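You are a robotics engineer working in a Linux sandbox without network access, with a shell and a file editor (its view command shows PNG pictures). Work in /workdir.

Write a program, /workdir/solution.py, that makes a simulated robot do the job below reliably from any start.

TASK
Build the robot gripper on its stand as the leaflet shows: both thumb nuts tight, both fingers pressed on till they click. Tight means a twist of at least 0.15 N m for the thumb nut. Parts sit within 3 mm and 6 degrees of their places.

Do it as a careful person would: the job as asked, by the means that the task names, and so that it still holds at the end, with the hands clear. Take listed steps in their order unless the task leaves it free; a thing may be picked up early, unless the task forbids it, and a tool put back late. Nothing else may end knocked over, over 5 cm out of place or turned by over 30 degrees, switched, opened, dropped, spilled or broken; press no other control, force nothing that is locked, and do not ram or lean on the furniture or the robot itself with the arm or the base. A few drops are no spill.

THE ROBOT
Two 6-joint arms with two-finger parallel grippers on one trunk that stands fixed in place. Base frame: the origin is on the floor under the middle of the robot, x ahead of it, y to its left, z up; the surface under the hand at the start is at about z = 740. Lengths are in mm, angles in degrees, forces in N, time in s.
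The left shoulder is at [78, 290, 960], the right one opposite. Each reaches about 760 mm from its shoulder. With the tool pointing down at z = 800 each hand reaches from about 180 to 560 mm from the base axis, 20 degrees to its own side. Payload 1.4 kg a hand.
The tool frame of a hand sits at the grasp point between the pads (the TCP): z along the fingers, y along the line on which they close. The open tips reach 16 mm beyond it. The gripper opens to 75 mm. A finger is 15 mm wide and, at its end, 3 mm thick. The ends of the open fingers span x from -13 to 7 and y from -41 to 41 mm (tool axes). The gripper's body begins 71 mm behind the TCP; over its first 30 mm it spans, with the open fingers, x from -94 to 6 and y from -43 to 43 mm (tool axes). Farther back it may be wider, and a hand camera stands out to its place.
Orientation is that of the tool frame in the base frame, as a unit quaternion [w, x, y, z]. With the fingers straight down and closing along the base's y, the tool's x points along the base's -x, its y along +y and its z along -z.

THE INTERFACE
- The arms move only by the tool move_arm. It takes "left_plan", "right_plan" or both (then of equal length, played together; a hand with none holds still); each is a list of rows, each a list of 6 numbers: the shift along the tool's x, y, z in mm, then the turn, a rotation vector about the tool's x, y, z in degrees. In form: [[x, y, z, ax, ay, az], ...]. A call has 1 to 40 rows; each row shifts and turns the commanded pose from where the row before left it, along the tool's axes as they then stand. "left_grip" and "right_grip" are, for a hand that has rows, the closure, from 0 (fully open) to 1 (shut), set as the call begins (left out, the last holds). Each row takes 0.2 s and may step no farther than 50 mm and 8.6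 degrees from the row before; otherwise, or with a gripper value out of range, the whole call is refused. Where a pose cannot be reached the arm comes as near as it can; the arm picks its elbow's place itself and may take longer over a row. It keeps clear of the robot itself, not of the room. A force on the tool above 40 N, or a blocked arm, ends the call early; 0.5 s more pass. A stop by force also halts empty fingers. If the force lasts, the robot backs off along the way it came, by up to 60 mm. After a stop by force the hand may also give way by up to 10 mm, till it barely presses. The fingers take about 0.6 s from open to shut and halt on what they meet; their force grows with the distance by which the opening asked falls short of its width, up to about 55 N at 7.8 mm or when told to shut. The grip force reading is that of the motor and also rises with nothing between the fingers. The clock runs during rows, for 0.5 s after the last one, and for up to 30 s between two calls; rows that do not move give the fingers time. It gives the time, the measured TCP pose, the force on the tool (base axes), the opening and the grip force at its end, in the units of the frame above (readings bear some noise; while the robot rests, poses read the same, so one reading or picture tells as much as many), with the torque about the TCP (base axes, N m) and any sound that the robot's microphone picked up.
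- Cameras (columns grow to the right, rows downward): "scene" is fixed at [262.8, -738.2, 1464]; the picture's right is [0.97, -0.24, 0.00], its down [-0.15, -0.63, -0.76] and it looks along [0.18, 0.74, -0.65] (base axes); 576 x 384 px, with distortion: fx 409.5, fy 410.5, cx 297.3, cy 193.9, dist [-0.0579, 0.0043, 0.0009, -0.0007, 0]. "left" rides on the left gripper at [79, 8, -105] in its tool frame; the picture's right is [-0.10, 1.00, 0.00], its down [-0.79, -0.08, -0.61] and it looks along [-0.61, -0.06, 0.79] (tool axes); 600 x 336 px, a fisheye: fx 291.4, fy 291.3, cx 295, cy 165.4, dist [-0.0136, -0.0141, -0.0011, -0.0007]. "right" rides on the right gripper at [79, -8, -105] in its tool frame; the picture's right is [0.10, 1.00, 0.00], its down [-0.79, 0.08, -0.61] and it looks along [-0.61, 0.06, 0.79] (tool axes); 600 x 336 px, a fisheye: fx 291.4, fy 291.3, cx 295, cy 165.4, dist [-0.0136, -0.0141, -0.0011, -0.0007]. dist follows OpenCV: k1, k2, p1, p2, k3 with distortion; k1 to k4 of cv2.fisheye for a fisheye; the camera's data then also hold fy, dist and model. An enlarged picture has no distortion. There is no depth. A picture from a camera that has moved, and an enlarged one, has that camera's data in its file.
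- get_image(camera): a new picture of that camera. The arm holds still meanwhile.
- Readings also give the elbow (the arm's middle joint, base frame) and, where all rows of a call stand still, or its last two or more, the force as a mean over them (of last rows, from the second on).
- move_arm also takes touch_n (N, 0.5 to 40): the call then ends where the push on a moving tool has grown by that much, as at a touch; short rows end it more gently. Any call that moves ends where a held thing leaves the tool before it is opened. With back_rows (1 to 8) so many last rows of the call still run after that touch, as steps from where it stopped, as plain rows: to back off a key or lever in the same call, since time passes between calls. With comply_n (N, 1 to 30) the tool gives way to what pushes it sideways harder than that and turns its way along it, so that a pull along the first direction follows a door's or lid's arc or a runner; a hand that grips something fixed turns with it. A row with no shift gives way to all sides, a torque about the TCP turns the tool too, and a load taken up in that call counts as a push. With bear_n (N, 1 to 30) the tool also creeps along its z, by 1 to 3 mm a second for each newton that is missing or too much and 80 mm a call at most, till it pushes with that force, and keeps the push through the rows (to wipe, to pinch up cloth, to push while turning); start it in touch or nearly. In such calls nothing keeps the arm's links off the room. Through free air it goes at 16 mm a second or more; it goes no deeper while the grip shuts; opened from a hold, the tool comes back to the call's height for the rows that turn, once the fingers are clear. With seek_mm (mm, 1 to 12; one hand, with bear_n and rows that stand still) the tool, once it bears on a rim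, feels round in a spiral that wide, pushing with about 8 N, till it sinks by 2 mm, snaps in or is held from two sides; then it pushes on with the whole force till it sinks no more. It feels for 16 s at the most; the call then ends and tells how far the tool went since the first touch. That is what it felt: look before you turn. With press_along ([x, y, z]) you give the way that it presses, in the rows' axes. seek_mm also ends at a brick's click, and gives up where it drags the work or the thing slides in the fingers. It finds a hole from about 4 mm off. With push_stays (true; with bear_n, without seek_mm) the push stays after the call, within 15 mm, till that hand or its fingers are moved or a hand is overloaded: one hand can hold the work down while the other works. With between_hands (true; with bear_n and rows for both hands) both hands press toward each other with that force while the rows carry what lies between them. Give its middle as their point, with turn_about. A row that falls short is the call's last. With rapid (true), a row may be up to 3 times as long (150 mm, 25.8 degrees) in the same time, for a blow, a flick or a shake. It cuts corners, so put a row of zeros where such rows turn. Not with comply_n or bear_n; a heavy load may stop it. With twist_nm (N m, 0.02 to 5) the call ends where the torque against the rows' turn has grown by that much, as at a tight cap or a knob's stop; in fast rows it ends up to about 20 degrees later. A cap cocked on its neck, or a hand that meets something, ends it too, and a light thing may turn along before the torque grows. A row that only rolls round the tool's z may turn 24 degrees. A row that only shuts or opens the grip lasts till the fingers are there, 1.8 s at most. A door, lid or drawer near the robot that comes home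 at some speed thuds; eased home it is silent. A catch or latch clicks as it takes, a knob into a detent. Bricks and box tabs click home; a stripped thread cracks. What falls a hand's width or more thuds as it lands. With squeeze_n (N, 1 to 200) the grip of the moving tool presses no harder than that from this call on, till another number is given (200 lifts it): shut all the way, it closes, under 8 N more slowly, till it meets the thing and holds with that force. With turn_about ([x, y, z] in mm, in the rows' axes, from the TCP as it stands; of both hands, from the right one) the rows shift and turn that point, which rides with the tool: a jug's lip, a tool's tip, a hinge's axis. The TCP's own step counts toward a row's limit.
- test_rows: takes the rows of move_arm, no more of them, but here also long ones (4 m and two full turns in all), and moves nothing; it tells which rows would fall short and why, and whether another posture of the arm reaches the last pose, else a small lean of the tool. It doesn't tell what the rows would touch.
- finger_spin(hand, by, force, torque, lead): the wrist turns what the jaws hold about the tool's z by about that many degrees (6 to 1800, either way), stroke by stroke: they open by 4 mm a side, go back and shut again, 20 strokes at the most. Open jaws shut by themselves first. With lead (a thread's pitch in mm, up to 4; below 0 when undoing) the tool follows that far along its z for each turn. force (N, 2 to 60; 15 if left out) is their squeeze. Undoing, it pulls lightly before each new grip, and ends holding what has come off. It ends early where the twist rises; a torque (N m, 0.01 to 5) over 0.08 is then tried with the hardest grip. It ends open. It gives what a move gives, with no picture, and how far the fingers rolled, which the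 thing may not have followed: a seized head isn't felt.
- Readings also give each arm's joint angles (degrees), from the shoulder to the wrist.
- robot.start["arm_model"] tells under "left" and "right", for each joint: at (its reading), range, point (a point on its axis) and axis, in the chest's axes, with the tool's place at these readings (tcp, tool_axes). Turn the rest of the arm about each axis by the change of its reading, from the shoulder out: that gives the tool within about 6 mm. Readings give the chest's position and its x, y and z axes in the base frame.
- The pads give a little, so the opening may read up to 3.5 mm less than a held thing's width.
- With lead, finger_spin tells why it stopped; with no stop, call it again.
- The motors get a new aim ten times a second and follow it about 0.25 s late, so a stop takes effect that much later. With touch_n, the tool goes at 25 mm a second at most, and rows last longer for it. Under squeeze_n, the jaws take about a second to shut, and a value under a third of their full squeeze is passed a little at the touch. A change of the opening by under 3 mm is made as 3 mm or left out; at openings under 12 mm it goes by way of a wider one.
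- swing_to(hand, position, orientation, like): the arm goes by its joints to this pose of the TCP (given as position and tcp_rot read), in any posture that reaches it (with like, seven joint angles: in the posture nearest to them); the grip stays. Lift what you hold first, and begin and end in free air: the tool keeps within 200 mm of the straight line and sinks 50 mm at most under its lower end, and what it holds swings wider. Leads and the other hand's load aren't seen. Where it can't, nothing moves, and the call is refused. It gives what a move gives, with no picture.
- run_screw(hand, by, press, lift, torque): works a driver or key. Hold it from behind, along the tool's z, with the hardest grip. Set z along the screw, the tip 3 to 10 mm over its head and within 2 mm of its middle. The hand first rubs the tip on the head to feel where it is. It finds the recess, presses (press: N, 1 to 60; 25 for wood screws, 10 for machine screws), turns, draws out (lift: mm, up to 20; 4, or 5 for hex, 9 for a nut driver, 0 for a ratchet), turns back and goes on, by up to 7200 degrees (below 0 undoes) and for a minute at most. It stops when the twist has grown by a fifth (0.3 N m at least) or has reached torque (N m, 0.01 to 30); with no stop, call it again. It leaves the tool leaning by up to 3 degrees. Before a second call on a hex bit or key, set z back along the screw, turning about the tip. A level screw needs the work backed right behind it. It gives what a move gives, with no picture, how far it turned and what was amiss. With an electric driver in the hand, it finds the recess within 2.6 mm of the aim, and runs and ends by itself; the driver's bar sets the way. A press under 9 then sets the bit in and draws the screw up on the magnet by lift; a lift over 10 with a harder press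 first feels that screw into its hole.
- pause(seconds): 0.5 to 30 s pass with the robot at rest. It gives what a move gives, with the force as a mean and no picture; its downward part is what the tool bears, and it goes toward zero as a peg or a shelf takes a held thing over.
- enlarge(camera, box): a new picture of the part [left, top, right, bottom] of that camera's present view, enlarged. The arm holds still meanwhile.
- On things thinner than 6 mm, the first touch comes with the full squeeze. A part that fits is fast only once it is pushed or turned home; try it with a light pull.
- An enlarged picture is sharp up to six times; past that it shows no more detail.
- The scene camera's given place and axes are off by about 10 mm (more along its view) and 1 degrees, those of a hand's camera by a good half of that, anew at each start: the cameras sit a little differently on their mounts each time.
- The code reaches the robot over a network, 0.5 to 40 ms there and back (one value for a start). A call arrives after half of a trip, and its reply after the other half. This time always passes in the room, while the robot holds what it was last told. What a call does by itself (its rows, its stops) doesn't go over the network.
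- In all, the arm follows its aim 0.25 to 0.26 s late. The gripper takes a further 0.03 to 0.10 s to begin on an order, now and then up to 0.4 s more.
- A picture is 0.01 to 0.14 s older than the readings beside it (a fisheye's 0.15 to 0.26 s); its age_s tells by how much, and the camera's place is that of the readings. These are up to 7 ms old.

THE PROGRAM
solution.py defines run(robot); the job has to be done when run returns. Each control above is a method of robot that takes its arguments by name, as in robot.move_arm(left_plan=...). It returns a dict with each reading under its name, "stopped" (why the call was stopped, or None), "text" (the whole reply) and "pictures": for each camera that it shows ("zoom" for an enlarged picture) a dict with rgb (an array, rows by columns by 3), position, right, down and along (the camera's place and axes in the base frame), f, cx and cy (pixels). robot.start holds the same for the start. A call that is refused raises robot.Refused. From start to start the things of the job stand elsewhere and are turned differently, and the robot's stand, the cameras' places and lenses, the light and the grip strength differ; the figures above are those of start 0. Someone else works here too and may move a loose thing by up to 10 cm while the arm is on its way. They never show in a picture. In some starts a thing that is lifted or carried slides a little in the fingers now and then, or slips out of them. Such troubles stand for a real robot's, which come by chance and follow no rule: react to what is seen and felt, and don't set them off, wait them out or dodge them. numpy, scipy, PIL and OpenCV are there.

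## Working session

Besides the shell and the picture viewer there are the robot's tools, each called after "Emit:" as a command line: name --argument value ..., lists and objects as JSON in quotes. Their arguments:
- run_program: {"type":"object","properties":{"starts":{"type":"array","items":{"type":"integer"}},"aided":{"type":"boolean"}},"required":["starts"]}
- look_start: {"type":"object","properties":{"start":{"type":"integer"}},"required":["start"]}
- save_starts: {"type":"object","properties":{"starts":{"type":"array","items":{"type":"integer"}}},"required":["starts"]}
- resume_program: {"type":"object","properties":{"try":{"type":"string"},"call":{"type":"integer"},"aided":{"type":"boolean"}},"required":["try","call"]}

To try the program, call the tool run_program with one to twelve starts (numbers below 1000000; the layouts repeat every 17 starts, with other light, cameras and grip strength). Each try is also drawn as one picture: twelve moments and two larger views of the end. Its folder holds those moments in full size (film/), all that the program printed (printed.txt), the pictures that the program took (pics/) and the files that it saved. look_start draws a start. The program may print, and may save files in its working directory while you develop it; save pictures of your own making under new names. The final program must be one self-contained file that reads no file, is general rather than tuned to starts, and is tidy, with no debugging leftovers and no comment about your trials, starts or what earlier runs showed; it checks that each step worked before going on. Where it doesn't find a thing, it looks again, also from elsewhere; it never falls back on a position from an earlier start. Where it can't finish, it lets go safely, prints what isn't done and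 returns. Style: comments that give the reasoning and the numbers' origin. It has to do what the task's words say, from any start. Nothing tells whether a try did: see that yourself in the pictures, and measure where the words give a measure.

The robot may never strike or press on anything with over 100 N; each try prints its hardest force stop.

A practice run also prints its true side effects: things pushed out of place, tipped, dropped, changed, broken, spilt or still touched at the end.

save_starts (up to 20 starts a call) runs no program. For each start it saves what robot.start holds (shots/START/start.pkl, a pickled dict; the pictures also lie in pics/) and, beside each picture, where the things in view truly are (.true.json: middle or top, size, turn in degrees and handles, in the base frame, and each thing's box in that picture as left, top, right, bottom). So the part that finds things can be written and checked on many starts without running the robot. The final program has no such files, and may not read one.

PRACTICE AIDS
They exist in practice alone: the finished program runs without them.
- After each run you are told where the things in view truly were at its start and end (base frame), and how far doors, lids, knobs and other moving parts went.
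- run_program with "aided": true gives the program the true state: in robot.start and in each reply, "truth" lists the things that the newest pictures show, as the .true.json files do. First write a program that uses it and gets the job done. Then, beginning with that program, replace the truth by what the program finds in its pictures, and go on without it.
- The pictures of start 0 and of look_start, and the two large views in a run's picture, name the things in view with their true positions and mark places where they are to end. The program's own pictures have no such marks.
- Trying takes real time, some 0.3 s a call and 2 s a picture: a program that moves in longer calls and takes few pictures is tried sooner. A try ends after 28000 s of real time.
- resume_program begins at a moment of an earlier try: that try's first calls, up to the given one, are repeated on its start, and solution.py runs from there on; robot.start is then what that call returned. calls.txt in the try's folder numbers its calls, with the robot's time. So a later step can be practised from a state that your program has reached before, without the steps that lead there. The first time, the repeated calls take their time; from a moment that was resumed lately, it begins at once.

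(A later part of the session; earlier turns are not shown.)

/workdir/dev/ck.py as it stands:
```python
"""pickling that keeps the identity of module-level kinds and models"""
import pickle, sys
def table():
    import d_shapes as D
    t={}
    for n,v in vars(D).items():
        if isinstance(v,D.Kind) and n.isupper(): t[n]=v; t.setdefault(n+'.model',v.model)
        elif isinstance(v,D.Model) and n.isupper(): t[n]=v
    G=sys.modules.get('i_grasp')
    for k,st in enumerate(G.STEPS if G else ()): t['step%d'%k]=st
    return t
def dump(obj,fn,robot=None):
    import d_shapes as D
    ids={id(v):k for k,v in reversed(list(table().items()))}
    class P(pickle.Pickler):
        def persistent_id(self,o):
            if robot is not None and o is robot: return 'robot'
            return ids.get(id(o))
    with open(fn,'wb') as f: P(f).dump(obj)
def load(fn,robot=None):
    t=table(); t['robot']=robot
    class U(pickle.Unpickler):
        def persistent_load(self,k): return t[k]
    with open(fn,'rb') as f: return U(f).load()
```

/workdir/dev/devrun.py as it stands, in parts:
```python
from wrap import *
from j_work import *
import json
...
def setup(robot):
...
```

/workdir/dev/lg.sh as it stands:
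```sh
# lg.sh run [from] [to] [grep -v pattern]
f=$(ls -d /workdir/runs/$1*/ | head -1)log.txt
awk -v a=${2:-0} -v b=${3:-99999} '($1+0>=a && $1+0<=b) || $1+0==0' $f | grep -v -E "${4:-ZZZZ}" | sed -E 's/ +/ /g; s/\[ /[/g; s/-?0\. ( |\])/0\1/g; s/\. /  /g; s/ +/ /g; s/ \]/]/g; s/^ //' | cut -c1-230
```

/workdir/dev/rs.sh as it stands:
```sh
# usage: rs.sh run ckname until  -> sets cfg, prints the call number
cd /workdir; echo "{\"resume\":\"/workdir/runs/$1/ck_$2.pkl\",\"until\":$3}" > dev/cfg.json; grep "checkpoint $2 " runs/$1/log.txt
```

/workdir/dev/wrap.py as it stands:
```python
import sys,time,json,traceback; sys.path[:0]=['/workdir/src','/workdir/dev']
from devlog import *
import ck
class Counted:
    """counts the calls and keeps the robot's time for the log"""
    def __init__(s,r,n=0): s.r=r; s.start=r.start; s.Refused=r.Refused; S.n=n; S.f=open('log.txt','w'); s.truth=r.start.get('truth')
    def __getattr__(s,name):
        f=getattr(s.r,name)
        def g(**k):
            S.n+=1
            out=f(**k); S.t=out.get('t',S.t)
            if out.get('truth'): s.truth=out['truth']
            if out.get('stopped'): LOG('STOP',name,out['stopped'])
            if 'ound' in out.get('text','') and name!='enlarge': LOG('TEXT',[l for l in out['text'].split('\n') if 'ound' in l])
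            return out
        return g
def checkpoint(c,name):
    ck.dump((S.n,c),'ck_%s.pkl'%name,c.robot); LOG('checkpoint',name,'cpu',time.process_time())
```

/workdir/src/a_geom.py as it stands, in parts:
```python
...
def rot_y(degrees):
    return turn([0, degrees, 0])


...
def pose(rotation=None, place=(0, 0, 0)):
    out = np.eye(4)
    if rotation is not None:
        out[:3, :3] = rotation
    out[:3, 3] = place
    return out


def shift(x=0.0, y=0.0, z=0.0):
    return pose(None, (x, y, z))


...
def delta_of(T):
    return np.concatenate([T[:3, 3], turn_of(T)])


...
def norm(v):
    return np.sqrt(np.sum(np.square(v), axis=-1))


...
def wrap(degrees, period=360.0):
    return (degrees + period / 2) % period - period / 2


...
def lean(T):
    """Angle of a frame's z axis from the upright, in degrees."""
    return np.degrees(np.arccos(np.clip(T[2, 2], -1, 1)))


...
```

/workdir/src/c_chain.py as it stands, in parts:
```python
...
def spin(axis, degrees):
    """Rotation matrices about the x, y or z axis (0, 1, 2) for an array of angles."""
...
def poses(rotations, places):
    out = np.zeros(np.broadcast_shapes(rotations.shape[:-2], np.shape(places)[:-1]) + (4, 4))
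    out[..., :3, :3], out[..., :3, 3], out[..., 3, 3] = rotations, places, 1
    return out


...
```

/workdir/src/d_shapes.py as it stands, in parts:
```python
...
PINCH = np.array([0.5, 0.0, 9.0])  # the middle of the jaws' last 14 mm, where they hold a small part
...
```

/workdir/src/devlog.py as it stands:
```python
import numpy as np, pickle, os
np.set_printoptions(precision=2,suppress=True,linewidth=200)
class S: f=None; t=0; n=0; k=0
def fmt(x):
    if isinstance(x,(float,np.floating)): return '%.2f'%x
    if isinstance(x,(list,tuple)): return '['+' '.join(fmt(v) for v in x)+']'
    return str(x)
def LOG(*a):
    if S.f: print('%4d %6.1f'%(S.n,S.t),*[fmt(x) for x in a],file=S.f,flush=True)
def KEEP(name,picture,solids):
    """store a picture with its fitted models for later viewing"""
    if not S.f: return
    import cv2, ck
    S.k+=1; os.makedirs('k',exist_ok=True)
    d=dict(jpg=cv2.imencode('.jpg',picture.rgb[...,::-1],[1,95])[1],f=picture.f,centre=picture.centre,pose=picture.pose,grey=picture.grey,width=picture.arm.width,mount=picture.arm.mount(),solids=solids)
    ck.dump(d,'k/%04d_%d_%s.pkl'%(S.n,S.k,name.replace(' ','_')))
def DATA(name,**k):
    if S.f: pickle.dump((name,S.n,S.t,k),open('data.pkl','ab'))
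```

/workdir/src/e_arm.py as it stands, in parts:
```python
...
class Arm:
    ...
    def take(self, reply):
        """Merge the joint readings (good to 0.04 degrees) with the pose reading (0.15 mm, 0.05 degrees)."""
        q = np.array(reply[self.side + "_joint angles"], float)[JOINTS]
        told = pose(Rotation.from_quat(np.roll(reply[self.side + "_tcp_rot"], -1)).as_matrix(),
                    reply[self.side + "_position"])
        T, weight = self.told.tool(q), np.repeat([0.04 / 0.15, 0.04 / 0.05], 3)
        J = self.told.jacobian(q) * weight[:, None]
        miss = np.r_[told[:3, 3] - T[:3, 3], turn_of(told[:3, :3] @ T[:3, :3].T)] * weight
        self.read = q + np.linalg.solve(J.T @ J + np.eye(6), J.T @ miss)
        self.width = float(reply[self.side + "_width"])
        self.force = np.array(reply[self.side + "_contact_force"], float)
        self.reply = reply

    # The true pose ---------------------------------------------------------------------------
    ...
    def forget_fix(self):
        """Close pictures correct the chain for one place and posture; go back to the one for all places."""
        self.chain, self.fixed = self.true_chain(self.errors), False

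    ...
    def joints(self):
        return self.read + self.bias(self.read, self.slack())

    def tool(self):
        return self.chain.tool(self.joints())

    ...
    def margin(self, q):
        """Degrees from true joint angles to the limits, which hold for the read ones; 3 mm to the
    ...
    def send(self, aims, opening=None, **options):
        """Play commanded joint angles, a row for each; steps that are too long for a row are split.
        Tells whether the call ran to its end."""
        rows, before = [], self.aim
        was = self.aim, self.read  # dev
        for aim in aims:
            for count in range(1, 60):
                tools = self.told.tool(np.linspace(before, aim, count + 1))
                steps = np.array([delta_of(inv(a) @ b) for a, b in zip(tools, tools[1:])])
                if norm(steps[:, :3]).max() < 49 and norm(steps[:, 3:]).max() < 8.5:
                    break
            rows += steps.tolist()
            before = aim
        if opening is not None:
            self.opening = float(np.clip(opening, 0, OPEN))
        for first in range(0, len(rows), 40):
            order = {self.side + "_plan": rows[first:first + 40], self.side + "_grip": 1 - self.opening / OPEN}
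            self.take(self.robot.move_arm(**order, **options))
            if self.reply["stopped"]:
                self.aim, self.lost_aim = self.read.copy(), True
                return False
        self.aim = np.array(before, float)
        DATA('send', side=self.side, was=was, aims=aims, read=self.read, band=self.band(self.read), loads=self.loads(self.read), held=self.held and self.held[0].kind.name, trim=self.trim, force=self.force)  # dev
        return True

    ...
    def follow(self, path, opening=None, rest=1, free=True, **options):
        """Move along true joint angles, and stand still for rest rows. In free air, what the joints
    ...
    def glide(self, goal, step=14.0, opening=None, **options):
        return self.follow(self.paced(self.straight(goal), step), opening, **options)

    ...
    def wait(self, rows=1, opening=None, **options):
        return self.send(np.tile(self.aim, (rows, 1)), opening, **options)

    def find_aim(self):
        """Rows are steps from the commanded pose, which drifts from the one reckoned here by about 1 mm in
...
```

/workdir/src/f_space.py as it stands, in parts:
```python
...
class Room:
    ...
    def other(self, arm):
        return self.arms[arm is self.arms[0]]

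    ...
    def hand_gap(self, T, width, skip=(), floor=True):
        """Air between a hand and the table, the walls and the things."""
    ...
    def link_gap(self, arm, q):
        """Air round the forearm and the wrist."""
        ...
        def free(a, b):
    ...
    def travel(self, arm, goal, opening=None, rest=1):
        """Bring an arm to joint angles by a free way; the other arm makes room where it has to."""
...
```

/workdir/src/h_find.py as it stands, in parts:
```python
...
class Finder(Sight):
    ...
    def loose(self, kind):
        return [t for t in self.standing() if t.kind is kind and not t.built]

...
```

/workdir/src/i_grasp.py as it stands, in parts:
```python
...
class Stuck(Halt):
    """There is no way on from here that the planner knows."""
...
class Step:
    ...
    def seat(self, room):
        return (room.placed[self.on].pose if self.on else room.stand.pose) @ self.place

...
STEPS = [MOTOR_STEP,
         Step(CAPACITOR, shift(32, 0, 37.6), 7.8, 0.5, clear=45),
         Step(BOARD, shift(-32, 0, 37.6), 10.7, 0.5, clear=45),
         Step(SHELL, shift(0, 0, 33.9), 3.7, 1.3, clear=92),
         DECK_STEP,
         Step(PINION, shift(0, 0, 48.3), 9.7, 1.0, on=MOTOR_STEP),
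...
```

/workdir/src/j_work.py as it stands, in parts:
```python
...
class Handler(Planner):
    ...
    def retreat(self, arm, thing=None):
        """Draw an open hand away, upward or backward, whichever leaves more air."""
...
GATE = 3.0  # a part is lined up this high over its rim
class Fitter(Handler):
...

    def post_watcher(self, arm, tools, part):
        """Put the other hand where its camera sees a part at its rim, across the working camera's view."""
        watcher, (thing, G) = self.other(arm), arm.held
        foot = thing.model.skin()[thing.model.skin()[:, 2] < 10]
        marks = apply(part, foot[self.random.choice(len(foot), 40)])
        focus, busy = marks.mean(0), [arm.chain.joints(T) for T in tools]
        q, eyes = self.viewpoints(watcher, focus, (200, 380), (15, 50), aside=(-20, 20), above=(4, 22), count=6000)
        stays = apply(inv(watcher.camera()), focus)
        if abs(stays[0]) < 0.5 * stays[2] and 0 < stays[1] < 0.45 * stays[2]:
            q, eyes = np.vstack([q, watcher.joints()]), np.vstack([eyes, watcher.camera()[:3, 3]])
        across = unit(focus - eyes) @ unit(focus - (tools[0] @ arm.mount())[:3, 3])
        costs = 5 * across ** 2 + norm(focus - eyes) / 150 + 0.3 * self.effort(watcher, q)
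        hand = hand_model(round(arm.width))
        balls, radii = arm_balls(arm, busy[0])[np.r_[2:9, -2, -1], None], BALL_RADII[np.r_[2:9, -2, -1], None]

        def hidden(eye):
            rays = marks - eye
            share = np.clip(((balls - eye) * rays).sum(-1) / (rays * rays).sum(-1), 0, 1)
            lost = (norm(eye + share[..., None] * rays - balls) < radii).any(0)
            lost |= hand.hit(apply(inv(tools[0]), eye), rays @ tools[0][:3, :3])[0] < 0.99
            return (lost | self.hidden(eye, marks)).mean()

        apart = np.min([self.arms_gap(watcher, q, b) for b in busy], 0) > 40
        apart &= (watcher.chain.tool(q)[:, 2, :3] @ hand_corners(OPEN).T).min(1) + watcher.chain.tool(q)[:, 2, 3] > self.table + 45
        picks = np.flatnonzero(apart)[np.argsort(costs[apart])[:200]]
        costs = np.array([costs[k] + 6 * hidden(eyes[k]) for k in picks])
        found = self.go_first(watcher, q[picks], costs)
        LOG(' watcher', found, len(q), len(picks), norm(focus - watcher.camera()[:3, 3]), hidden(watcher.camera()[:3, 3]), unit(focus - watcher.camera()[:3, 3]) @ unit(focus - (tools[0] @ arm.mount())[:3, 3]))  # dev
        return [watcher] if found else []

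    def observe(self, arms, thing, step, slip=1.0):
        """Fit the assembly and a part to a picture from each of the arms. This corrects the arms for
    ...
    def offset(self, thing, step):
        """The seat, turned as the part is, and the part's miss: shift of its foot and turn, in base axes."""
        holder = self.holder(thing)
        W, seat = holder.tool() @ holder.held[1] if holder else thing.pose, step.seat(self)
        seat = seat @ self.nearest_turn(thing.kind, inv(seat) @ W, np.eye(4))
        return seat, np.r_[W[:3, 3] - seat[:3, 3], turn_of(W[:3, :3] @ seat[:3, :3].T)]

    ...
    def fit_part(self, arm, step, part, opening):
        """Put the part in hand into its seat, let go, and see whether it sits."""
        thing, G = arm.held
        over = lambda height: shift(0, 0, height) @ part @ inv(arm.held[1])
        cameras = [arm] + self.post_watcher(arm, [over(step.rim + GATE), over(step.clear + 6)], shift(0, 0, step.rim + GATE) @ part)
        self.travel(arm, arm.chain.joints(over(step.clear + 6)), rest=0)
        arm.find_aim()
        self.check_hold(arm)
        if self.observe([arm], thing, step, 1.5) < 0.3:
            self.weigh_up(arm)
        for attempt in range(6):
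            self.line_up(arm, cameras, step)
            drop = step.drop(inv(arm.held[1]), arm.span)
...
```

```bash
cd /workdir && sh dev/lg.sh 031 0 9999 "nudge"; python dev/kv.py 031 460-474 cols=4 size=400
```

```text
437 0.0 plan thumb nut@[443, -136, 747]/0.83 6.44 [[r [443 -136.] 22 40 2.49] [r seat 22 40 3.21]]
441 567.5 hover 0.38 [1.94 -2.17 0.95 -0.02 -0.1 0]
443 569.7 at grip 0.32 [-0.3 -2.69 3.08 0.45 -0.18 0.37]
445 571.0 at grip 0.30 [-0.33 1.99 -1.85 -0.46 -0.09 -0.39]
447 574.8 shut 20.60 22.00 32.20
449 576.5 in hand 0.38 [0.14 -0.23 -0.7 -0.11 0.13 -0.12] 20.60
449 576.5 plan thumb nut@[445, -137, 747]/0.83 3.67 [[r seat 22 40 3.67]]
450 581.7 watcher True 3218 200 306.95 0.03 0.23
453 587.9 observe [thum:127/0.51 stand:329/0.85 cove:268/0.87 rack:185/0.56] [-0.1 -1 0.3 0.3 0.1 -0.2 -0.5 0.1 0.7 0.1 0.4 0.1]
453 587.9 gate [-0.62 -2.16 10.61 0.57 0.05 0]
455 590.4 gate [-1.53 -0.2 0 -0.25 0.67 0]
457 590.4 observe [thum:125/0.48 stand:207/0.73 shel:26/1.00 cove:257/0.85 rack:172/0.67 thum:88/0.76 stand:50/0.26 rack:137/0.49 pini:62/0.59 cove:270/0.79 deck:41/0.80 rack:132/0.62] [0 -0.2 -0.6 -0.1 0 -0.1 0 -0.9 -0.8 0.1 0 -0
457 590.4 gate [-1.32 -0.39 0 -0.36 0.83 0]
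458 591.9 gate [-0.21 -0.23 0 -0.34 0.55 0]
458 591.9 gate [-0.21 -0.23 0 -0.34 0.55 0]
460 591.9 observe [thum:125/0.44 stand:207/0.74 shel:26/0.96 cove:262/0.87 rack:168/0.66 thum:89/0.76 stand:52/0.32 rack:144/0.52 pini:62/0.55 cove:278/0.82 deck:35/0.74 rack:133/0.64] [-0.1 0.1 0.2 -0 0 -0.1 -0.2 0.1 -0.1 0 0 -0 
460 591.9 gate [-0.46 -0.18 0 -0.34 0.68 0]
461 593.9 dip to 5 [0.63 -1.64 6.11 -0.03 0.2 0] [0.7 0.6 3]
463 593.9 observe [thum:119/0.48 stand:207/0.78 shel:29/0.74 cove:269/0.73 rack:149/0.64 thum:93/0.76 stand:18/0.47 rack:147/0.50 pini:61/0.55 cove:270/0.77 rack:136/0.65] [-0.5 1.1 -0.4 0.2 0 0.1 -0.3 -0.1 -0.2 -0 -0 -0 0.1 0 -0.
463 593.9 down [0.21 -0.48 5.99 0.6 0.01 0] 140.30 [8.11 28.94 111.17 33.73 50.97 100.85]
464 595.0 checkpoint on cpu 18.83
467 596.2 observe [thum:124/0.48 stand:223/0.77 cove:256/0.83 deck:36/0.94 rack:144/0.65 thum:104/0.76 stand:16/0.41 rack:144/0.53 pini:62/0.56 cove:266/0.79 rack:136/0.61] [0.3 -0.3 -0.2 0 0 -0 -0.3 -0.1 -0.3 0 -0 0 0.5 -0.6 -0.1
467 596.2 free [0.26 -0.42 5.98 0.71 0.07 0]
468 623.3 STOP finger_spin the arm has no room for the strokes
468 623.3 [t: 623.3 left_position: [408.7, 35.8, 969.7] left_tcp_rot: [0.393, 0.583, 0.648, -0.293]] [stopped text t chest position chest axes fingers rolled strokes pictures] [8.87 28.71 113.88 32.19 49.38 118.67]
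470 623.3 observe [thum:156/0.46 stand:271/0.82 shel:37/0.86 cove:248/0.78 rack:173/0.69 thum:104/0.74 stand:18/0.32 rack:147/0.50 pini:64/0.59 cove:253/0.63 deck:45/0.00 rack:180/0.43] [0.1 -0.1 -0 0.1 0 0.1 -2.3 -0.7 -2.7 0 0 -0
470 623.3 free [0.56 -0.54 6.05 0.43 -0.02 0] [-0.03 -3.03 14.7 -115.49 -84.88 -29.74]
471 676.6 STOP finger_spin the grip shut on nothing
471 676.6 [t: 676.6 left_position: [407.7, 35.5, 967.3] left_tcp_rot: [0.39, 0.584, 0.648, -0.295]] [stopped text t chest position chest axes fingers rolled strokes pictures] [5.12 24.93 111.66 42.1 49.49 119.19]
473 676.6 observe [thum:153/0.42 stand:273/0.71 shel:194/0.53 cove:402/0.76 rack:137/0.56 thum:107/0.71 stand:18/0.16 rack:156/0.39 pini:64/0.33 cove:275/0.57 deck:61/0.01 rack:182/0.23] [0 -1.3 -0.3 -0.1 -0.2 -0.3 -2.6 -0.3 -2.6 
473 676.6 free [0.1 -0.34 6.05 0.69 -1.25 0] [1.25 -29.23 41.3 -119.65 -78.09 -25.3]
474 679.2 STOP finger_spin the jaws are shut, and hold nothing
474 679.2 [t: 679.2 left_position: [407.7, 35.5, 967.2] left_tcp_rot: [0.39, 0.584, 0.648, -0.295]] [stopped text t chest position chest axes fingers rolled strokes pictures] [5.15 24.91 111.71 42.07 49.49 119.2]
476 679.2 observe [thum:153/0.45 stand:414/0.86 shel:227/0.54 cove:407/0.83 deck:73/0.59 rack:159/0.59 thum:108/0.82 stand:18/0.43 rack:146/0.53 pini:63/0.37 cove:294/0.72 deck:45/0.66 rack:133/0.47] [-0 0 0 -0.1 -0.1 -0.2 -0.4 -0
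476 679.2 free [-0.28 -0.27 6.03 0.7 -0.54 0] [0.77 -29.08 41.29 -119.84 -78.43 -26.16]
477 681.5 STOP finger_spin the jaws are shut, and hold nothing
477 681.5 [t: 681.5 left_position: [407.7, 35.5, 967.2] left_tcp_rot: [0.39, 0.584, 0.648, -0.295]] [stopped text t chest position chest axes fingers rolled strokes pictures] [5.17 24.92 111.71 42.06 49.51 119.18]
479 681.5 observe [thum:152/0.47 stand:415/0.85 shel:226/0.55 cove:407/0.86 deck:75/0.58 rack:160/0.61 thum:106/0.83 stand:17/0.33 rack:149/0.59 pini:61/0.40 cove:292/0.73 deck:45/0.64 rack:132/0.50] [-0.1 -0.1 0.1 -0 0 -0.1 -0.2 
479 681.5 free [-0.4 -0.21 6 0.74 -0.35 0] [0.62 -29.03 41.44 -119.97 -78.54 -26.33]
480 683.9 STOP finger_spin the jaws are shut, and hold nothing
480 683.9 [t: 683.9 left_position: [407.6, 35.5, 967.1] left_tcp_rot: [0.39, 0.584, 0.648, -0.295]] [stopped text t chest position chest axes fingers rolled strokes pictures] [5.18 24.92 111.72 42.05 49.52 119.24]
482 683.9 observe [thum:153/0.47 stand:415/0.82 shel:224/0.59 cove:406/0.88 deck:72/0.63 rack:160/0.61 thum:106/0.85 stand:16/0.27 rack:151/0.61 pini:62/0.39 cove:294/0.73 deck:45/0.70 rack:133/0.51] [-0.1 0 0.1 -0.1 -0 -0 -0.1 -0
482 683.9 free [-0.45 -0.18 5.98 0.71 -0.25 0] [0.48 -28.97 41.51 -120.06 -78.53 -26.42]
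483 686.3 STOP finger_spin the jaws are shut, and hold nothing
483 686.3 [t: 686.3 left_position: [407.6, 35.5, 967.0] left_tcp_rot: [0.39, 0.584, 0.648, -0.295]] [stopped text t chest position chest axes fingers rolled strokes pictures] [5.17 24.97 111.7 42.06 49.5 119.16]
485 686.3 observe [thum:153/0.46 stand:416/0.82 shel:228/0.61 cove:406/0.87 deck:70/0.59 rack:159/0.63 thum:106/0.83 stand:18/0.34 rack:153/0.57 pini:62/0.42 cove:294/0.74 deck:45/0.71 rack:132/0.52] [-0.1 0.1 0.1 -0.1 0 -0 -0.1 -
485 686.3 free [-0.48 -0.16 5.99 0.73 -0.23 0] [0.43 -28.9 41.49 -120.1 -78.57 -26.4]
10
```

View /workdir/tmp/m.png

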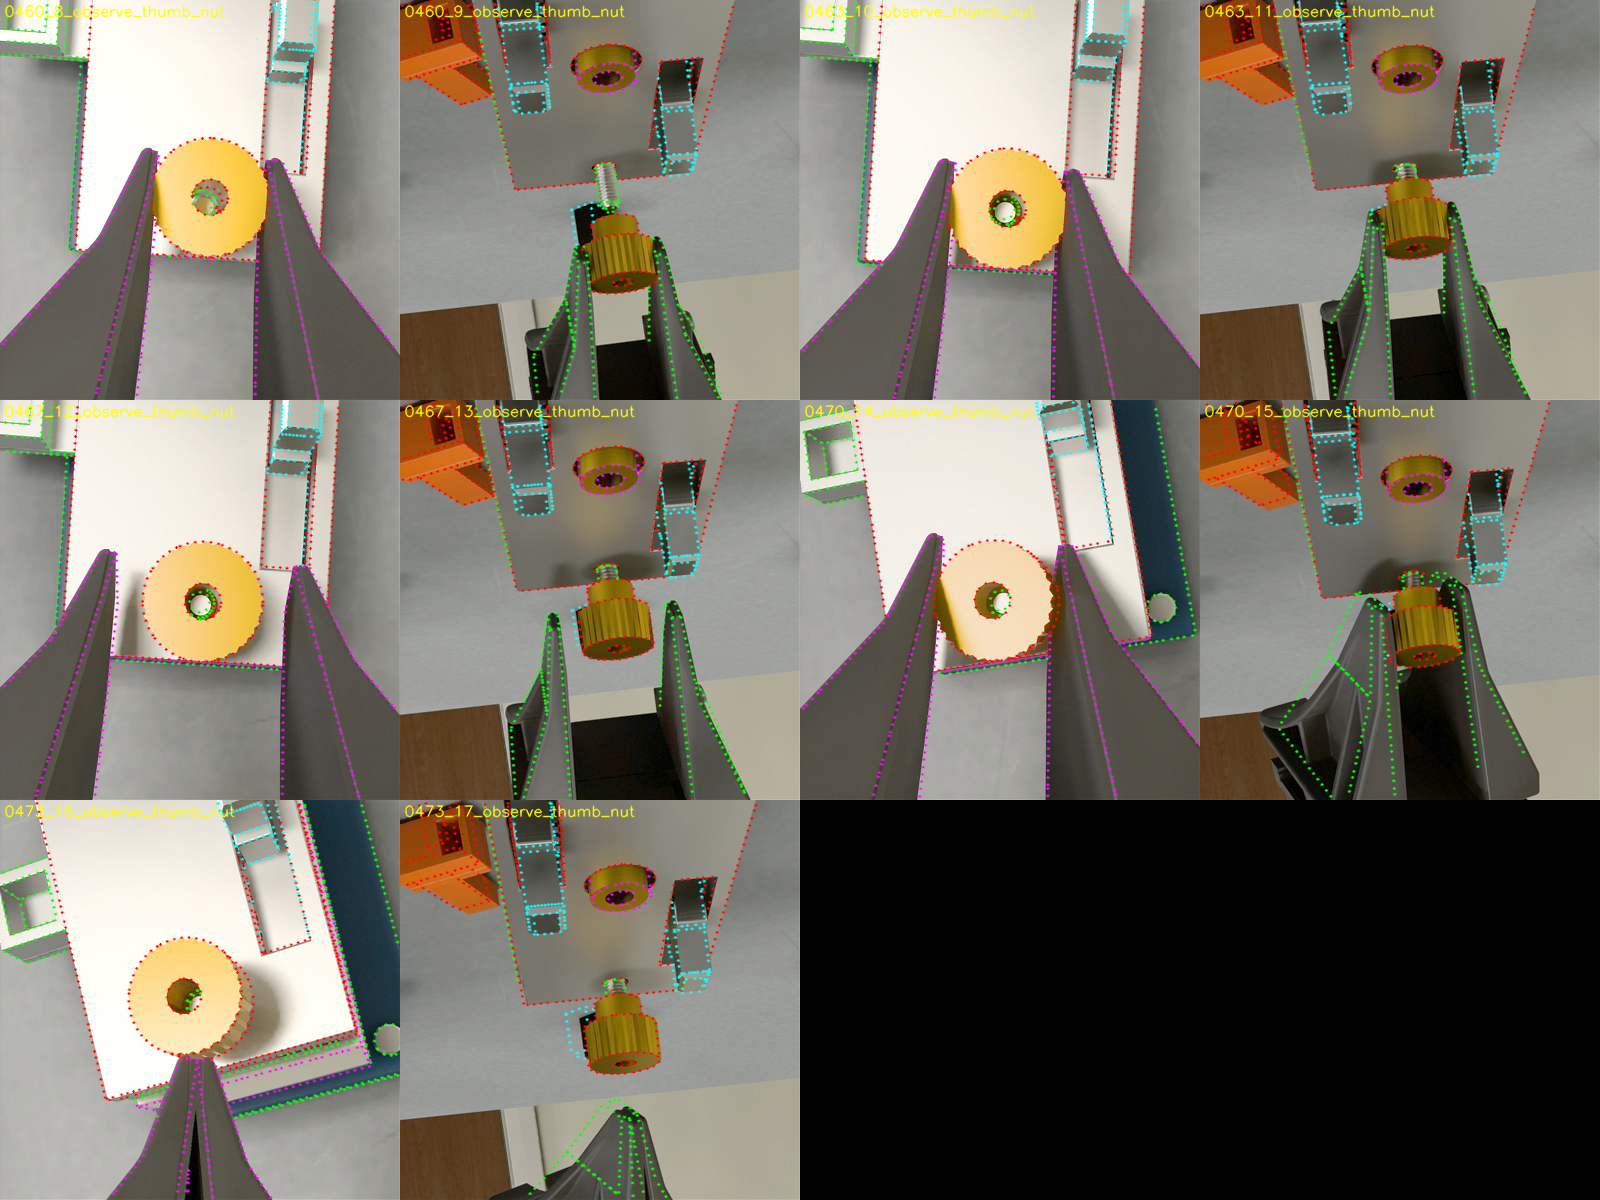

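```bash
cd /workdir && python - <<'E'
p='src/e_arm.py'; s=open(p).read()
s=s.replace('''        rows, before = [], self.aim
''','''        rows, before, longest = [], self.aim, 3 if options.get("rapid") else 1
''').replace("if norm(steps[:, :3]).max() < 49 and norm(steps[:, 3:]).max() < 8.5:","if norm(steps[:, :3]).max() < 49 * longest and norm(steps[:, 3:]).max() < 8.5 * longest:")
s=s.replace('''        self.reply = reply
''','''        self.moment = np.array(reply[self.side + "_moment"], float)
        self.reply = reply
''')
open(p,'w').write(s)
p='src/j_work.py'; s=open(p).read()
s=s.replace('''    def post_watcher(self, arm, tools, part):''','''    def post_watcher(self, arm, tools, thing, part):''').replace("watcher, (thing, G) = self.other(arm), arm.held\n","watcher = self.other(arm)\n")
s=s.replace("over(step.clear + 6)], shift(0, 0, step.rim + GATE) @ part)","over(step.clear + 6)], thing, shift(0, 0, step.rim + GATE) @ part)")
open(p,'w').write(s)
E
cat > src/k_screw.py <<'E'
from j_work import *


# ----------------------------------------------------------------------------------------------
# Running a thumb nut down. Most studs lie beyond the reach of an upright hand, so the hand leans
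# and swings round the stud, stroke by stroke.
# ----------------------------------------------------------------------------------------------

NUT_OPENING = 35.0  # leaves 6 mm on each side of the head for the swing back
SWING_STEP = 6.0  # degrees


class Screwer(Fitter):
    def best_swing(self, thing):
        """The arm, and the tool's poses in the nut's frame, of the longest clockwise swing that is free."""
        tried, best = [], (0.0, None, None)
        for arm, slant in product(self.arms, range(-45, 46, 5)):
            R = rot_y(180 + slant)
            holds = poses(spin(2, -np.arange(0, 720, SWING_STEP)), (0, 0, 0)) @ pose(R, 14 * Z - R @ PINCH)
            margins = [arm.margin(arm.chain.joints(shift(0, 0, up) @ thing.pose @ holds)) for up in (-6, 0, 25)]
            tried.append((arm, holds, np.min(margins, 0) > 5, 1 - abs(slant) / 150))
        for arm, holds, usable, worth in sorted(tried, key=lambda t: -t[3] * len(longest_run(t[2]))):
            run = longest_run(usable)
            if len(run) * worth <= best[0]:
                break
            tools = shift(0, 0, -6) @ thing.pose @ holds[run]
            run = run[longest_run([self.hand_gap(T, NUT_OPENING, [thing]) > 2.5
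                                   and self.link_gap(arm, arm.chain.joints(T)) > 8 for T in tools])]
            best = max(best, (len(run) * worth, arm, holds[run]), key=lambda b: b[0])
        if best[0] < 3:
            raise Stuck("no hand can turn the thumb nut")
        LOG('swing', best[1].side, SWING_STEP * (len(best[2]) - 1), 180 - lean(best[2][0]))  # dev
        return best[1:]


def longest_run(flags):
    """The indices of the longest stretch of true flags."""
    edges = np.flatnonzero(np.diff(np.r_[0, flags, 0])).reshape(-1, 2)
    return np.arange(*max(edges, key=lambda e: e[1] - e[0], default=(0, 0)))
E
sed -i 's/from j_work import/from k_screw import/; s/Fitter/Screwer/g' dev/devrun.py
sh dev/rs.sh 031_start25 on 9
cat > dev/exp1.py <<'E'
from devrun import *
def run(robot):
  c,cfg=setup(robot); r=c.robot
  try:
    step=STEPS[10]; arm=c.arms[1]; thing=arm.held[0]; W=arm.tool()@arm.held[1]
    arm.wait(2,35); arm.held=None; thing.pose=shift(0,0,6)@step.seat(c); c.retreat(arm)
    for a in c.arms: a.forget_fix()
    arm,holds=c.best_swing(thing)
    cameras=[arm]+c.post_watcher(arm,list(thing.pose@holds[::3]),thing,thing.pose)
    c.travel(arm,arm.chain.joints(shift(0,0,25)@thing.pose@holds[0]),35,rest=0); arm.find_aim()
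    c.observe(cameras,thing,step,0.3); h=c.offset(thing,step)[1][2]
    nut=lambda: shift(0,0,h)@step.seat(c)
    arm.glide(nut()@holds[0],9)
    checkpoint(c,'ready')
    for k in range(16):
        path=arm.chain.joints(nut()@holds)
        ok=arm.follow(np.vstack([np.tile(path[0],(4,1)),path[2::2]]),0,rest=2,free=False,squeeze_n=15,rapid=True)
        LOG('turned',ok,arm.width,arm.moment,arm.force,delta_of(inv(nut()@holds[::2][-1])@arm.tool()),arm.aim-arm.read)
        arm.follow(np.vstack([np.tile(arm.joints(),(2,1)),path[::2][-2::-1]]),35,rest=1,free=False,rapid=True)
        LOG('back',delta_of(inv(nut()@holds[0])@arm.tool()))
        c.observe(cameras,thing,step,0.5); h=c.offset(thing,step)[1][2]; LOG('height',c.offset(thing,step)[1])
        thing.pose=nut()
    checkpoint(c,'down')
  except Exception: LOG(traceback.format_exc())
E
```

```text
 464  595.0 checkpoint on cpu 18.83
```

Emit:
resume_program --try "031_start25" --call 464

```text
start 25: the program ran to its end; ended at 784 s after 72 calls; force stops 0; side effects: gripper cover is still touched; gripper nut1 is still touched; picture: runs/032_start25/film.png
truly, at the start (base frame, mm): gear motor middle [534.0, -172.0, 769.0], turned -170.0 degrees; driver board middle [439.0, 147.0, 764.0], turned -88.0 degrees; capacitor middle [504.0, -28.0, 755.0], turned -115.0 degrees; gripper shell middle [441.0, 347.0, 763.0], turned -47.0 degrees; guide deck middle [308.0, 395.0, 748.0], turned -96.0 degrees; brass pinion middle [536.0, 126.0, 750.0], turned 58.0 degrees; slotted cover middle [602.0, -343.0, 761.0], turned -121.0 degrees; toothed rack middle [203.0, 375.0, 757.0], turned 107.0 degrees; finger pad middle [210.0, -438.0, 753.0], turned -43.0 degrees; toothed rack middle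 [386.0, 102.0, 757.0], turned -90.0 degrees; finger pad middle [427.0, -443.0, 753.0], turned 40.0 degrees; camera mast middle [441.0, 97.0, 776.0], turned -88.0 degrees; wrist camera middle [276.0, -363.0, 752.0], turned 160.0 degrees; thumb nut middle [266.0, -202.0, 749.0], turned -112.0 degrees; gripper finger middle [241.0, 4.0, 748.0], turned 53.0 degrees; thumb nut middle [444.0, -137.0, 749.0], turned -41.0 degrees
truly, at the end (base frame, mm): gripper shell middle [415.0, -45.0, 799.0], turned -90.0 degrees; guide deck middle [414.0, -44.0, 830.0], turned 90.0 degrees; brass pinion middle [414.0, -45.0, 838.0], turned 39.0 degrees; slotted cover middle [415.0, -46.0, 841.0], turned -90.0 degrees; toothed rack middle [432.0, -64.0, 845.0], turned 90.0 degrees; finger pad middle [210.0, -438.0, 753.0], turned -43.0 degrees; toothed rack middle [396.0, -29.0, 845.0], turned -90.0 degrees; finger pad middle [427.0, -443.0, 753.0], turned 40.0 degrees; camera mast middle [441.0, 97.0, 776.0], turned -87.0 degrees; wrist camera middle [276.0, -363.0, 752.0], turned 160.0 degrees; thumb nut middle [266.0, -202.0, 749.0], turned -112.0 degrees; gripper finger middle [241.0, 4.0, 748.0], turned 53.0 degrees; thumb nut middle [415.0, -106.0, 853.0], turned -134.0 degrees; gripper finger middle [368.0, -230.0, 748.0], turned -69.0 degrees; board holder middle [440.0, 123.0, 749.0], turned -87.0 degrees; gripper leaflet middle [701.0, 20.0, 873.0], turned -87.0 degrees
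```

```bash
cd /workdir && sh dev/lg.sh 032 0 9999 "nudge|observe"; python dev/kv.py 032 472-476 520-522 535-540 cols=4 size=400
```

```text
466 598.5 swing right 234.00 0.00
467 601.3 watcher True 3297 45 378.27 0.60 -0.15
472 612.8 checkpoint ready cpu 3.82
473 618.4 turned True 21.30 [0.03 -0.09 0.08] [5.4 2 -0.4] [-1.52 0.35 1.59 -0.26 -0.88 -0.84] [0.18 -1.58 0.76 -0.58 -0.12 1.15]
474 624.1 back [-2.82 -0.86 0.49 0.03 -0.57 0.33]
476 624.1 height [1.06 0.3 5.53 -0.13 -0.15 0]
477 630.2 turned True 21.00 [-0.01 -0.13 0.07] [4.6 2.4 0.5] [-2.15 -1.2 1.11 0.22 -0.64 -1.07] [0.3 -1.59 0.85 -1.05 0.18 1.56]
478 635.8 back [-3.02 -1.2 0.47 0.13 -0.64 0.52]
480 635.8 height [0.71 -0.61 4.76 -0.06 -0.23 0]
481 641.7 turned True 21.10 [0.02 -0.07 0.08] [4.7 1.3 0.7] [-3.41 -1.56 1.49 0.38 -1.26 -0.64] [0.23 -1.67 0.97 -1.44 -0.27 1.05]
482 646.9 back [-2.63 -1.59 -0.16 0.09 -0.53 0.48]
484 646.9 height [0.5 -0.66 4.18 -0.07 -0.01 0]
485 652.9 turned True 21.10 [0.02 -0.09 0.08] [5.2 1.9 0.5] [-3.52 -1.7 1.48 0.33 -1.17 -0.84] [0.26 -1.6 0.85 -1.31 -0.21 1.29]
486 658.0 back [-2.91 -1.52 0.62 0 -0.61 0.71]
488 658.0 height [0.47 -0.6 3.59 0.04 0 0]
489 664.0 turned True 21.10 [0.06 -0.11 0.14] [5.5 0.8 0.6] [-3.62 -1.65 1.03 0.43 -1.15 -0.66] [0.29 -1.63 1 -1.53 -0.17 1.14]
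490 669.1 back [-2.2 -2.38 0.49 0.13 -0.42 0.59]
492 669.1 height [0.56 -0.63 3 -0.09 -0.06 0]
493 675.1 turned True 20.80 [0.1 -0.15 0.09] [4.9 0.9 0.4] [-3.29 -2.02 1.45 0.68 -1.53 -0.55] [0.17 -1.87 1.34 -1.97 -0.41 0.84]
494 680.2 back [-2.27 -2.96 0.41 0.01 -0.46 0.59]
496 680.2 height [0.6 -0.61 2.35 0.01 -0.13 0]
497 686.2 turned True 20.80 [0.09 -0.17 0.09] [5.2 1.2 -0.9] [-3.08 -2.21 1.24 0.65 -1.27 -1.02] [0.21 -1.82 1.27 -1.84 -0.22 1.39]
498 691.4 back [-2.01 -2.96 -0.32 -0.02 -0.57 0.72]
500 691.4 height [0.43 -0.57 1.76 0.02 0.05 0]
501 697.3 turned True 20.80 [0.08 -0.15 0.1] [5.5 1.8 -1] [-2.98 -2.12 1.24 0.68 -1.25 -0.97] [0.21 -1.86 1.32 -1.88 -0.2 1.34]
502 702.5 back [-2.42 -3.61 -0.34 0.17 -0.56 0.54]
504 702.5 height [0.45 -0.64 1.14 0.03 0.07 0]
505 708.3 turned True 20.80 [0.11 -0.2 0.12] [4.7 0.4 -0.5] [-3.32 -1.89 1.12 0.78 -1.39 -0.9] [0.22 -1.97 1.56 -2.13 -0.29 1.27]
506 713.5 back [-1.65 -3.38 -0.26 0.03 -0.39 0.58]
508 713.5 height [0.28 -0.42 0.59 0.11 0.28 0]
509 719.5 turned True 20.80 [0.11 -0.17 0.15] [4.8 0.7 0.2] [-2.8 -1.62 0.76 0.96 -1.22 -1.27] [0.24 -2.2 1.98 -2.44 -0.12 1.69]
510 724.6 back [-1.65 -3.69 -0.6 0.11 -0.51 0.63]
512 724.6 height [0.29 -0.29 0.06 0.05 0.24 0]
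513 730.6 turned True 21.00 [-0.02 -0.05 0.18] [4.9 1.3 0.2] [-1.67 -1.86 -0.84 0.4 -1.52 -1.8] [0.04 -1.76 1.72 -2.15 -0.48 1.88]
514 732.0 back [1.89 3.91 -0.52 -1.56 -1.47 -133.27]
516 732.0 height [-0.53 -0.52 0 0.19 0.51 0]
517 734.2 turned True 21.10 [-0.11 0 0.1] [2.5 1.6 6.7] [1.25 -0.84 -6.25 -0.02 -1.16 10.62] [-0.48 0.32 -0.33 -1.85 -1.95 -11.02]
518 739.7 back [1.78 -5.71 5.33 0.01 0.95 12.82]
520 739.7 height [0.29 -0.12 0.11 -0.07 0.27 0]
521 745.7 turned True 21.40 [0.1 -0.06 0.21] [4.4 3 1.3] [5.58 0.28 5.92 0.22 -1.35 9.89] [-1.06 -1.3 -0.6 -0.19 -0.32 -10.86]
522 750.8 back [-2.19 -32.34 3.94 5.46 -0.12 11.66]
524 750.8 height [0.35 -0.01 0.09 -0.24 0.1 0]
525 756.8 turned True 7.80 [0.07 -0.1 0.2] [4.1 6 -0.9] [22.8 18.31 -0.54 -3.67 2.71 10.08] [-1.74 -1.28 0 4.3 1.81 -11.81]
526 762.0 back [0.88 0.79 4.51 -1.07 0.19 13.01]
528 762.0 height [0.19 0.12 0.31 -0.02 -0.01 0]
529 768.0 turned True 20.60 [0.12 0.02 0.38] [4.3 5.1 0.1] [15.26 4.27 4.58 -0.33 0.83 9.06] [-1.45 -1.66 -0.1 0.93 1.34 -10.43]
530 773.1 back [5.01 -4.43 5.77 -0.64 1.62 13.21]
532 773.1 height [0.25 -0.09 0.05 0 0.33 0]
533 779.2 turned True 21.10 [0.12 -0.04 0.21] [3.9 2.8 0.5] [4.18 0.37 5.4 0.53 -1.49 10.02] [-0.86 -1.45 -0.23 -0.73 -0.33 -10.81]
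534 784.4 back [3.55 -5.73 5.45 -0.64 1.31 13.17]
536 784.4 height [0.23 0.06 0.02 0.05 -0.12 0]
536 784.4 checkpoint down cpu 11.02
6
```

View /workdir/tmp/m.png

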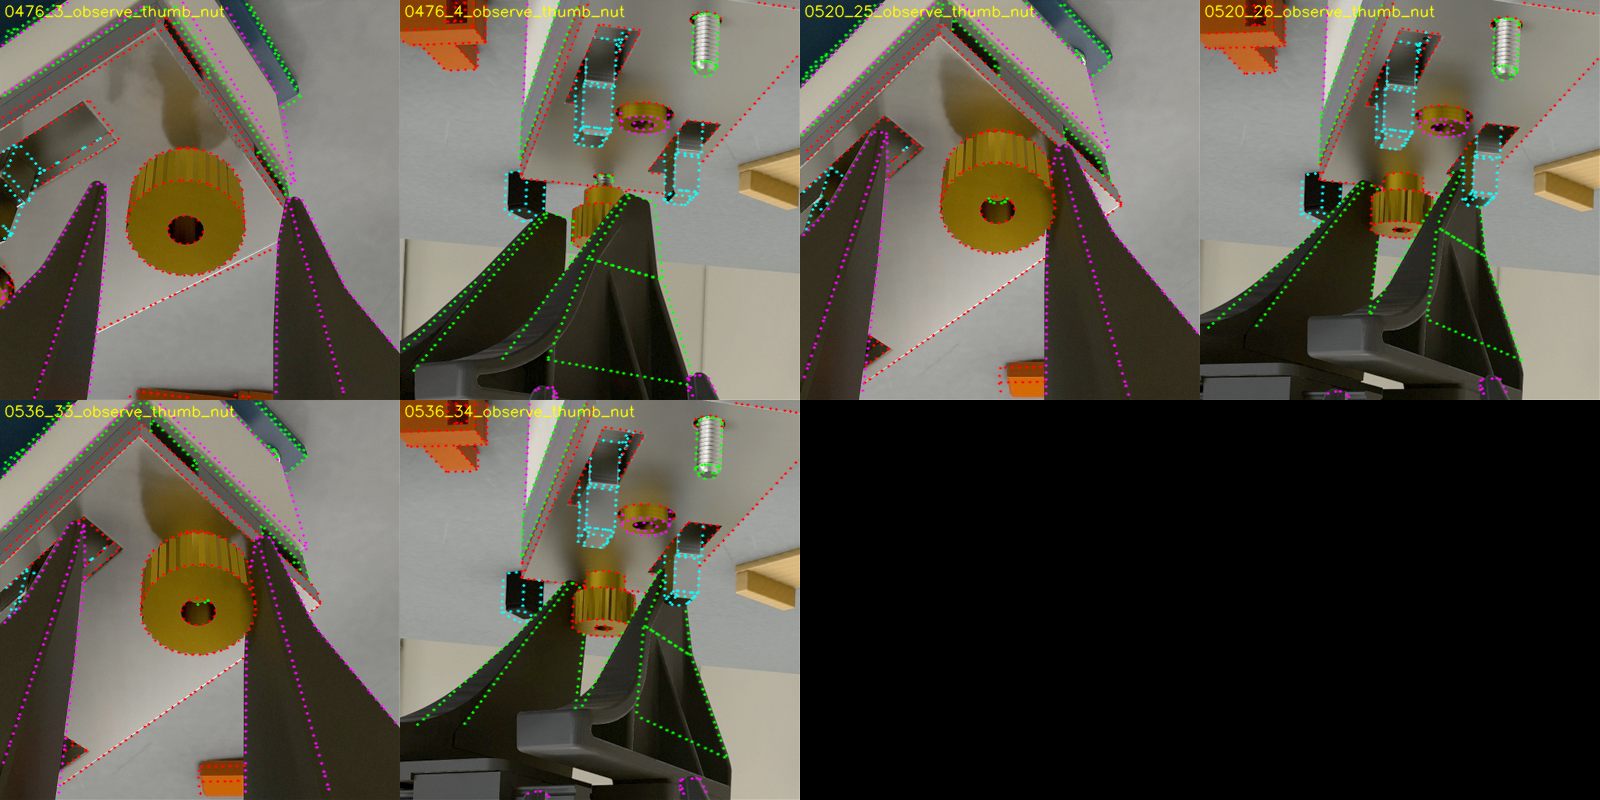

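```bash
cd /workdir && python - <<'E'
s=open('dev/wrap.py').read()
a=s.index("            if 'ound' in"); b=s.index("            return out")
s=s[:a]+'''            extra=[l for l in out.get('text','').split('\\n') if not l.startswith(('t:','left_','right_','chest ','stopped:'))]
            if extra and name!='enlarge': LOG('TEXT',extra,[x for x in out if not x.startswith(('left_','right_','chest ')) and x not in ('t','text','stopped','pictures')])
'''+s[b:]
open('dev/wrap.py','w').write(s)
E
sh dev/rs.sh 032_start25 ready 9
cat > dev/exp1.py <<'E'
from devrun import *
def run(robot):
  c,cfg=setup(robot); r=c.robot
  try:
    step=STEPS[10]; thing=max(c.loose(NUT),key=lambda t:t.pose[2,3])
    arm,holds=c.best_swing(thing); cameras=[arm,c.other(arm)]; h=6
    nut=lambda: shift(0,0,h)@step.seat(c)
    for k in range(13):
        if k>9: checkpoint(c,'s%d'%k)
        path=arm.chain.joints(nut()@holds)
        ok=arm.follow(np.vstack([np.tile(path[0],(4,1)),path[3::3]]),0,rest=2,free=False,squeeze_n=15 if k<11 else 200,rapid=True)
        LOG('turned',ok,arm.width,arm.reply['right_grasp_force'],arm.moment,arm.force,delta_of(inv(nut()@holds[::3][-1])@arm.tool()),arm.aim-arm.read)
        h=max(0,h-0.65); path=arm.chain.joints(nut()@holds)
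        arm.follow(np.vstack([np.tile(arm.joints(),(2,1)),path[::3][-2::-1]]),35,rest=1,free=False,rapid=True)
        LOG('back',arm.width,delta_of(inv(nut()@holds[0])@arm.tool()))
        if np.abs(arm.aim-arm.read).max()>5: print(arm.reply['text']); break
        if k%3==2 or k>8:
            arm.find_aim(); thing.pose=nut()
            c.observe(cameras,thing,step,0.5); h=c.offset(thing,step)[1][2]; LOG('height',c.offset(thing,step)[1])
    checkpoint(c,'down')
  except Exception: LOG(traceback.format_exc())
E
```

```text
 472  612.8 checkpoint ready cpu 3.82
```

Emit:
resume_program --try "032_start25" --call 472

```text
start 25: the program ran to its end; ended at 730 s after 44 calls; force stops 0; side effects: none; picture: runs/033_start25/film.png
truly, at the start (base frame, mm): gear motor middle [534.0, -172.0, 769.0], turned -170.0 degrees; driver board middle [439.0, 147.0, 764.0], turned -88.0 degrees; capacitor middle [504.0, -28.0, 755.0], turned -115.0 degrees; gripper shell middle [441.0, 347.0, 763.0], turned -47.0 degrees; guide deck middle [308.0, 395.0, 748.0], turned -96.0 degrees; brass pinion middle [536.0, 126.0, 750.0], turned 58.0 degrees; slotted cover middle [602.0, -343.0, 761.0], turned -121.0 degrees; toothed rack middle [203.0, 375.0, 757.0], turned 107.0 degrees; finger pad middle [210.0, -438.0, 753.0], turned -43.0 degrees; toothed rack middle [386.0, 102.0, 757.0], turned -90.0 degrees; finger pad middle [427.0, -443.0, 753.0], turned 40.0 degrees; camera mast middle [441.0, 97.0, 776.0], turned -88.0 degrees; wrist camera middle [276.0, -363.0, 752.0], turned 160.0 degrees; thumb nut middle [266.0, -202.0, 749.0], turned -112.0 degrees; gripper finger middle [241.0, 4.0, 748.0], turned 53.0 degrees; thumb nut middle [444.0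, -137.0, 749.0], turned -41.0 degrees
truly, at the end (base frame, mm): gear motor middle [414.0, -45.0, 808.0], turned 102.0 degrees; gripper shell middle [415.0, -45.0, 799.0], turned -90.0 degrees; guide deck middle [414.0, -44.0, 830.0], turned 90.0 degrees; brass pinion middle [414.0, -45.0, 838.0], turned 39.0 degrees; slotted cover middle [415.0, -45.0, 842.0], turned -90.0 degrees; toothed rack middle [432.0, -61.0, 845.0], turned 90.0 degrees; finger pad middle [210.0, -438.0, 753.0], turned -43.0 degrees; toothed rack middle [396.0, -29.0, 845.0], turned -90.0 degrees; finger pad middle [427.0, -443.0, 753.0], turned 40.0 degrees; camera mast middle [441.0, 97.0, 776.0], turned -87.0 degrees; wrist camera middle [276.0, -363.0, 752.0], turned 160.0 degrees; thumb nut middle [266.0, -202.0, 749.0], turned -112.0 degrees; gripper finger middle [241.0, 4.0, 748.0], turned 53.0 degrees; thumb nut middle [415.0, -106.0, 853.0], turned -87.0 degrees; gripper finger middle [368.0, -230.0, 748.0], turned -69.0 degrees; board holder middle [440.0, 123.0, 749.0], turned -87.0 degrees
t: 730.4
left_position: [376.3, 110.1, 960.5]
left_tcp_rot: [0.326, 0.531, 0.721, -0.303]
left_contact_force: [1.6, -0.2, -0.3]
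left_moment: [0.02, 0.0, 0.07]
left_width: 19.5
left_grasp_force: 0.0
left_joint angles: [15.6, 2.5, 0.0, 116.0, 31.0, 44.4, -44.1]
left_elbow: [89.8, 290.9, 1224.2]
right_position: [413.7, -104.0, 865.5]
right_tcp_rot: [0.007, 0.681, 0.732, 0.002]
right_contact_force: [0.0, -0.4, -0.4]
right_moment: [0.01, -0.02, -0.03]
right_width: 34.7
right_grasp_force: 0.0
right_joint angles: [23.4, 29.0, 0.0, 94.3, 56.2, 90.7, 109.3]
right_elbow: [196.1, -240.9, 1191.0]
right hand out of reach, approached as far as the arm can: row 1 (row 1: the arm can't take that pose from this posture; short by 0.0 mm and 3.0 degrees)
right joints allow a turn about the tool's z of: [0.0, -230.0]
chest position: [-0.3, 0.1, 960.1]
chest axes: [[1.0, 0.0, 0.0], [0.0, 1.0, 0.0], [0.0, 0.0, 1.0]]
```

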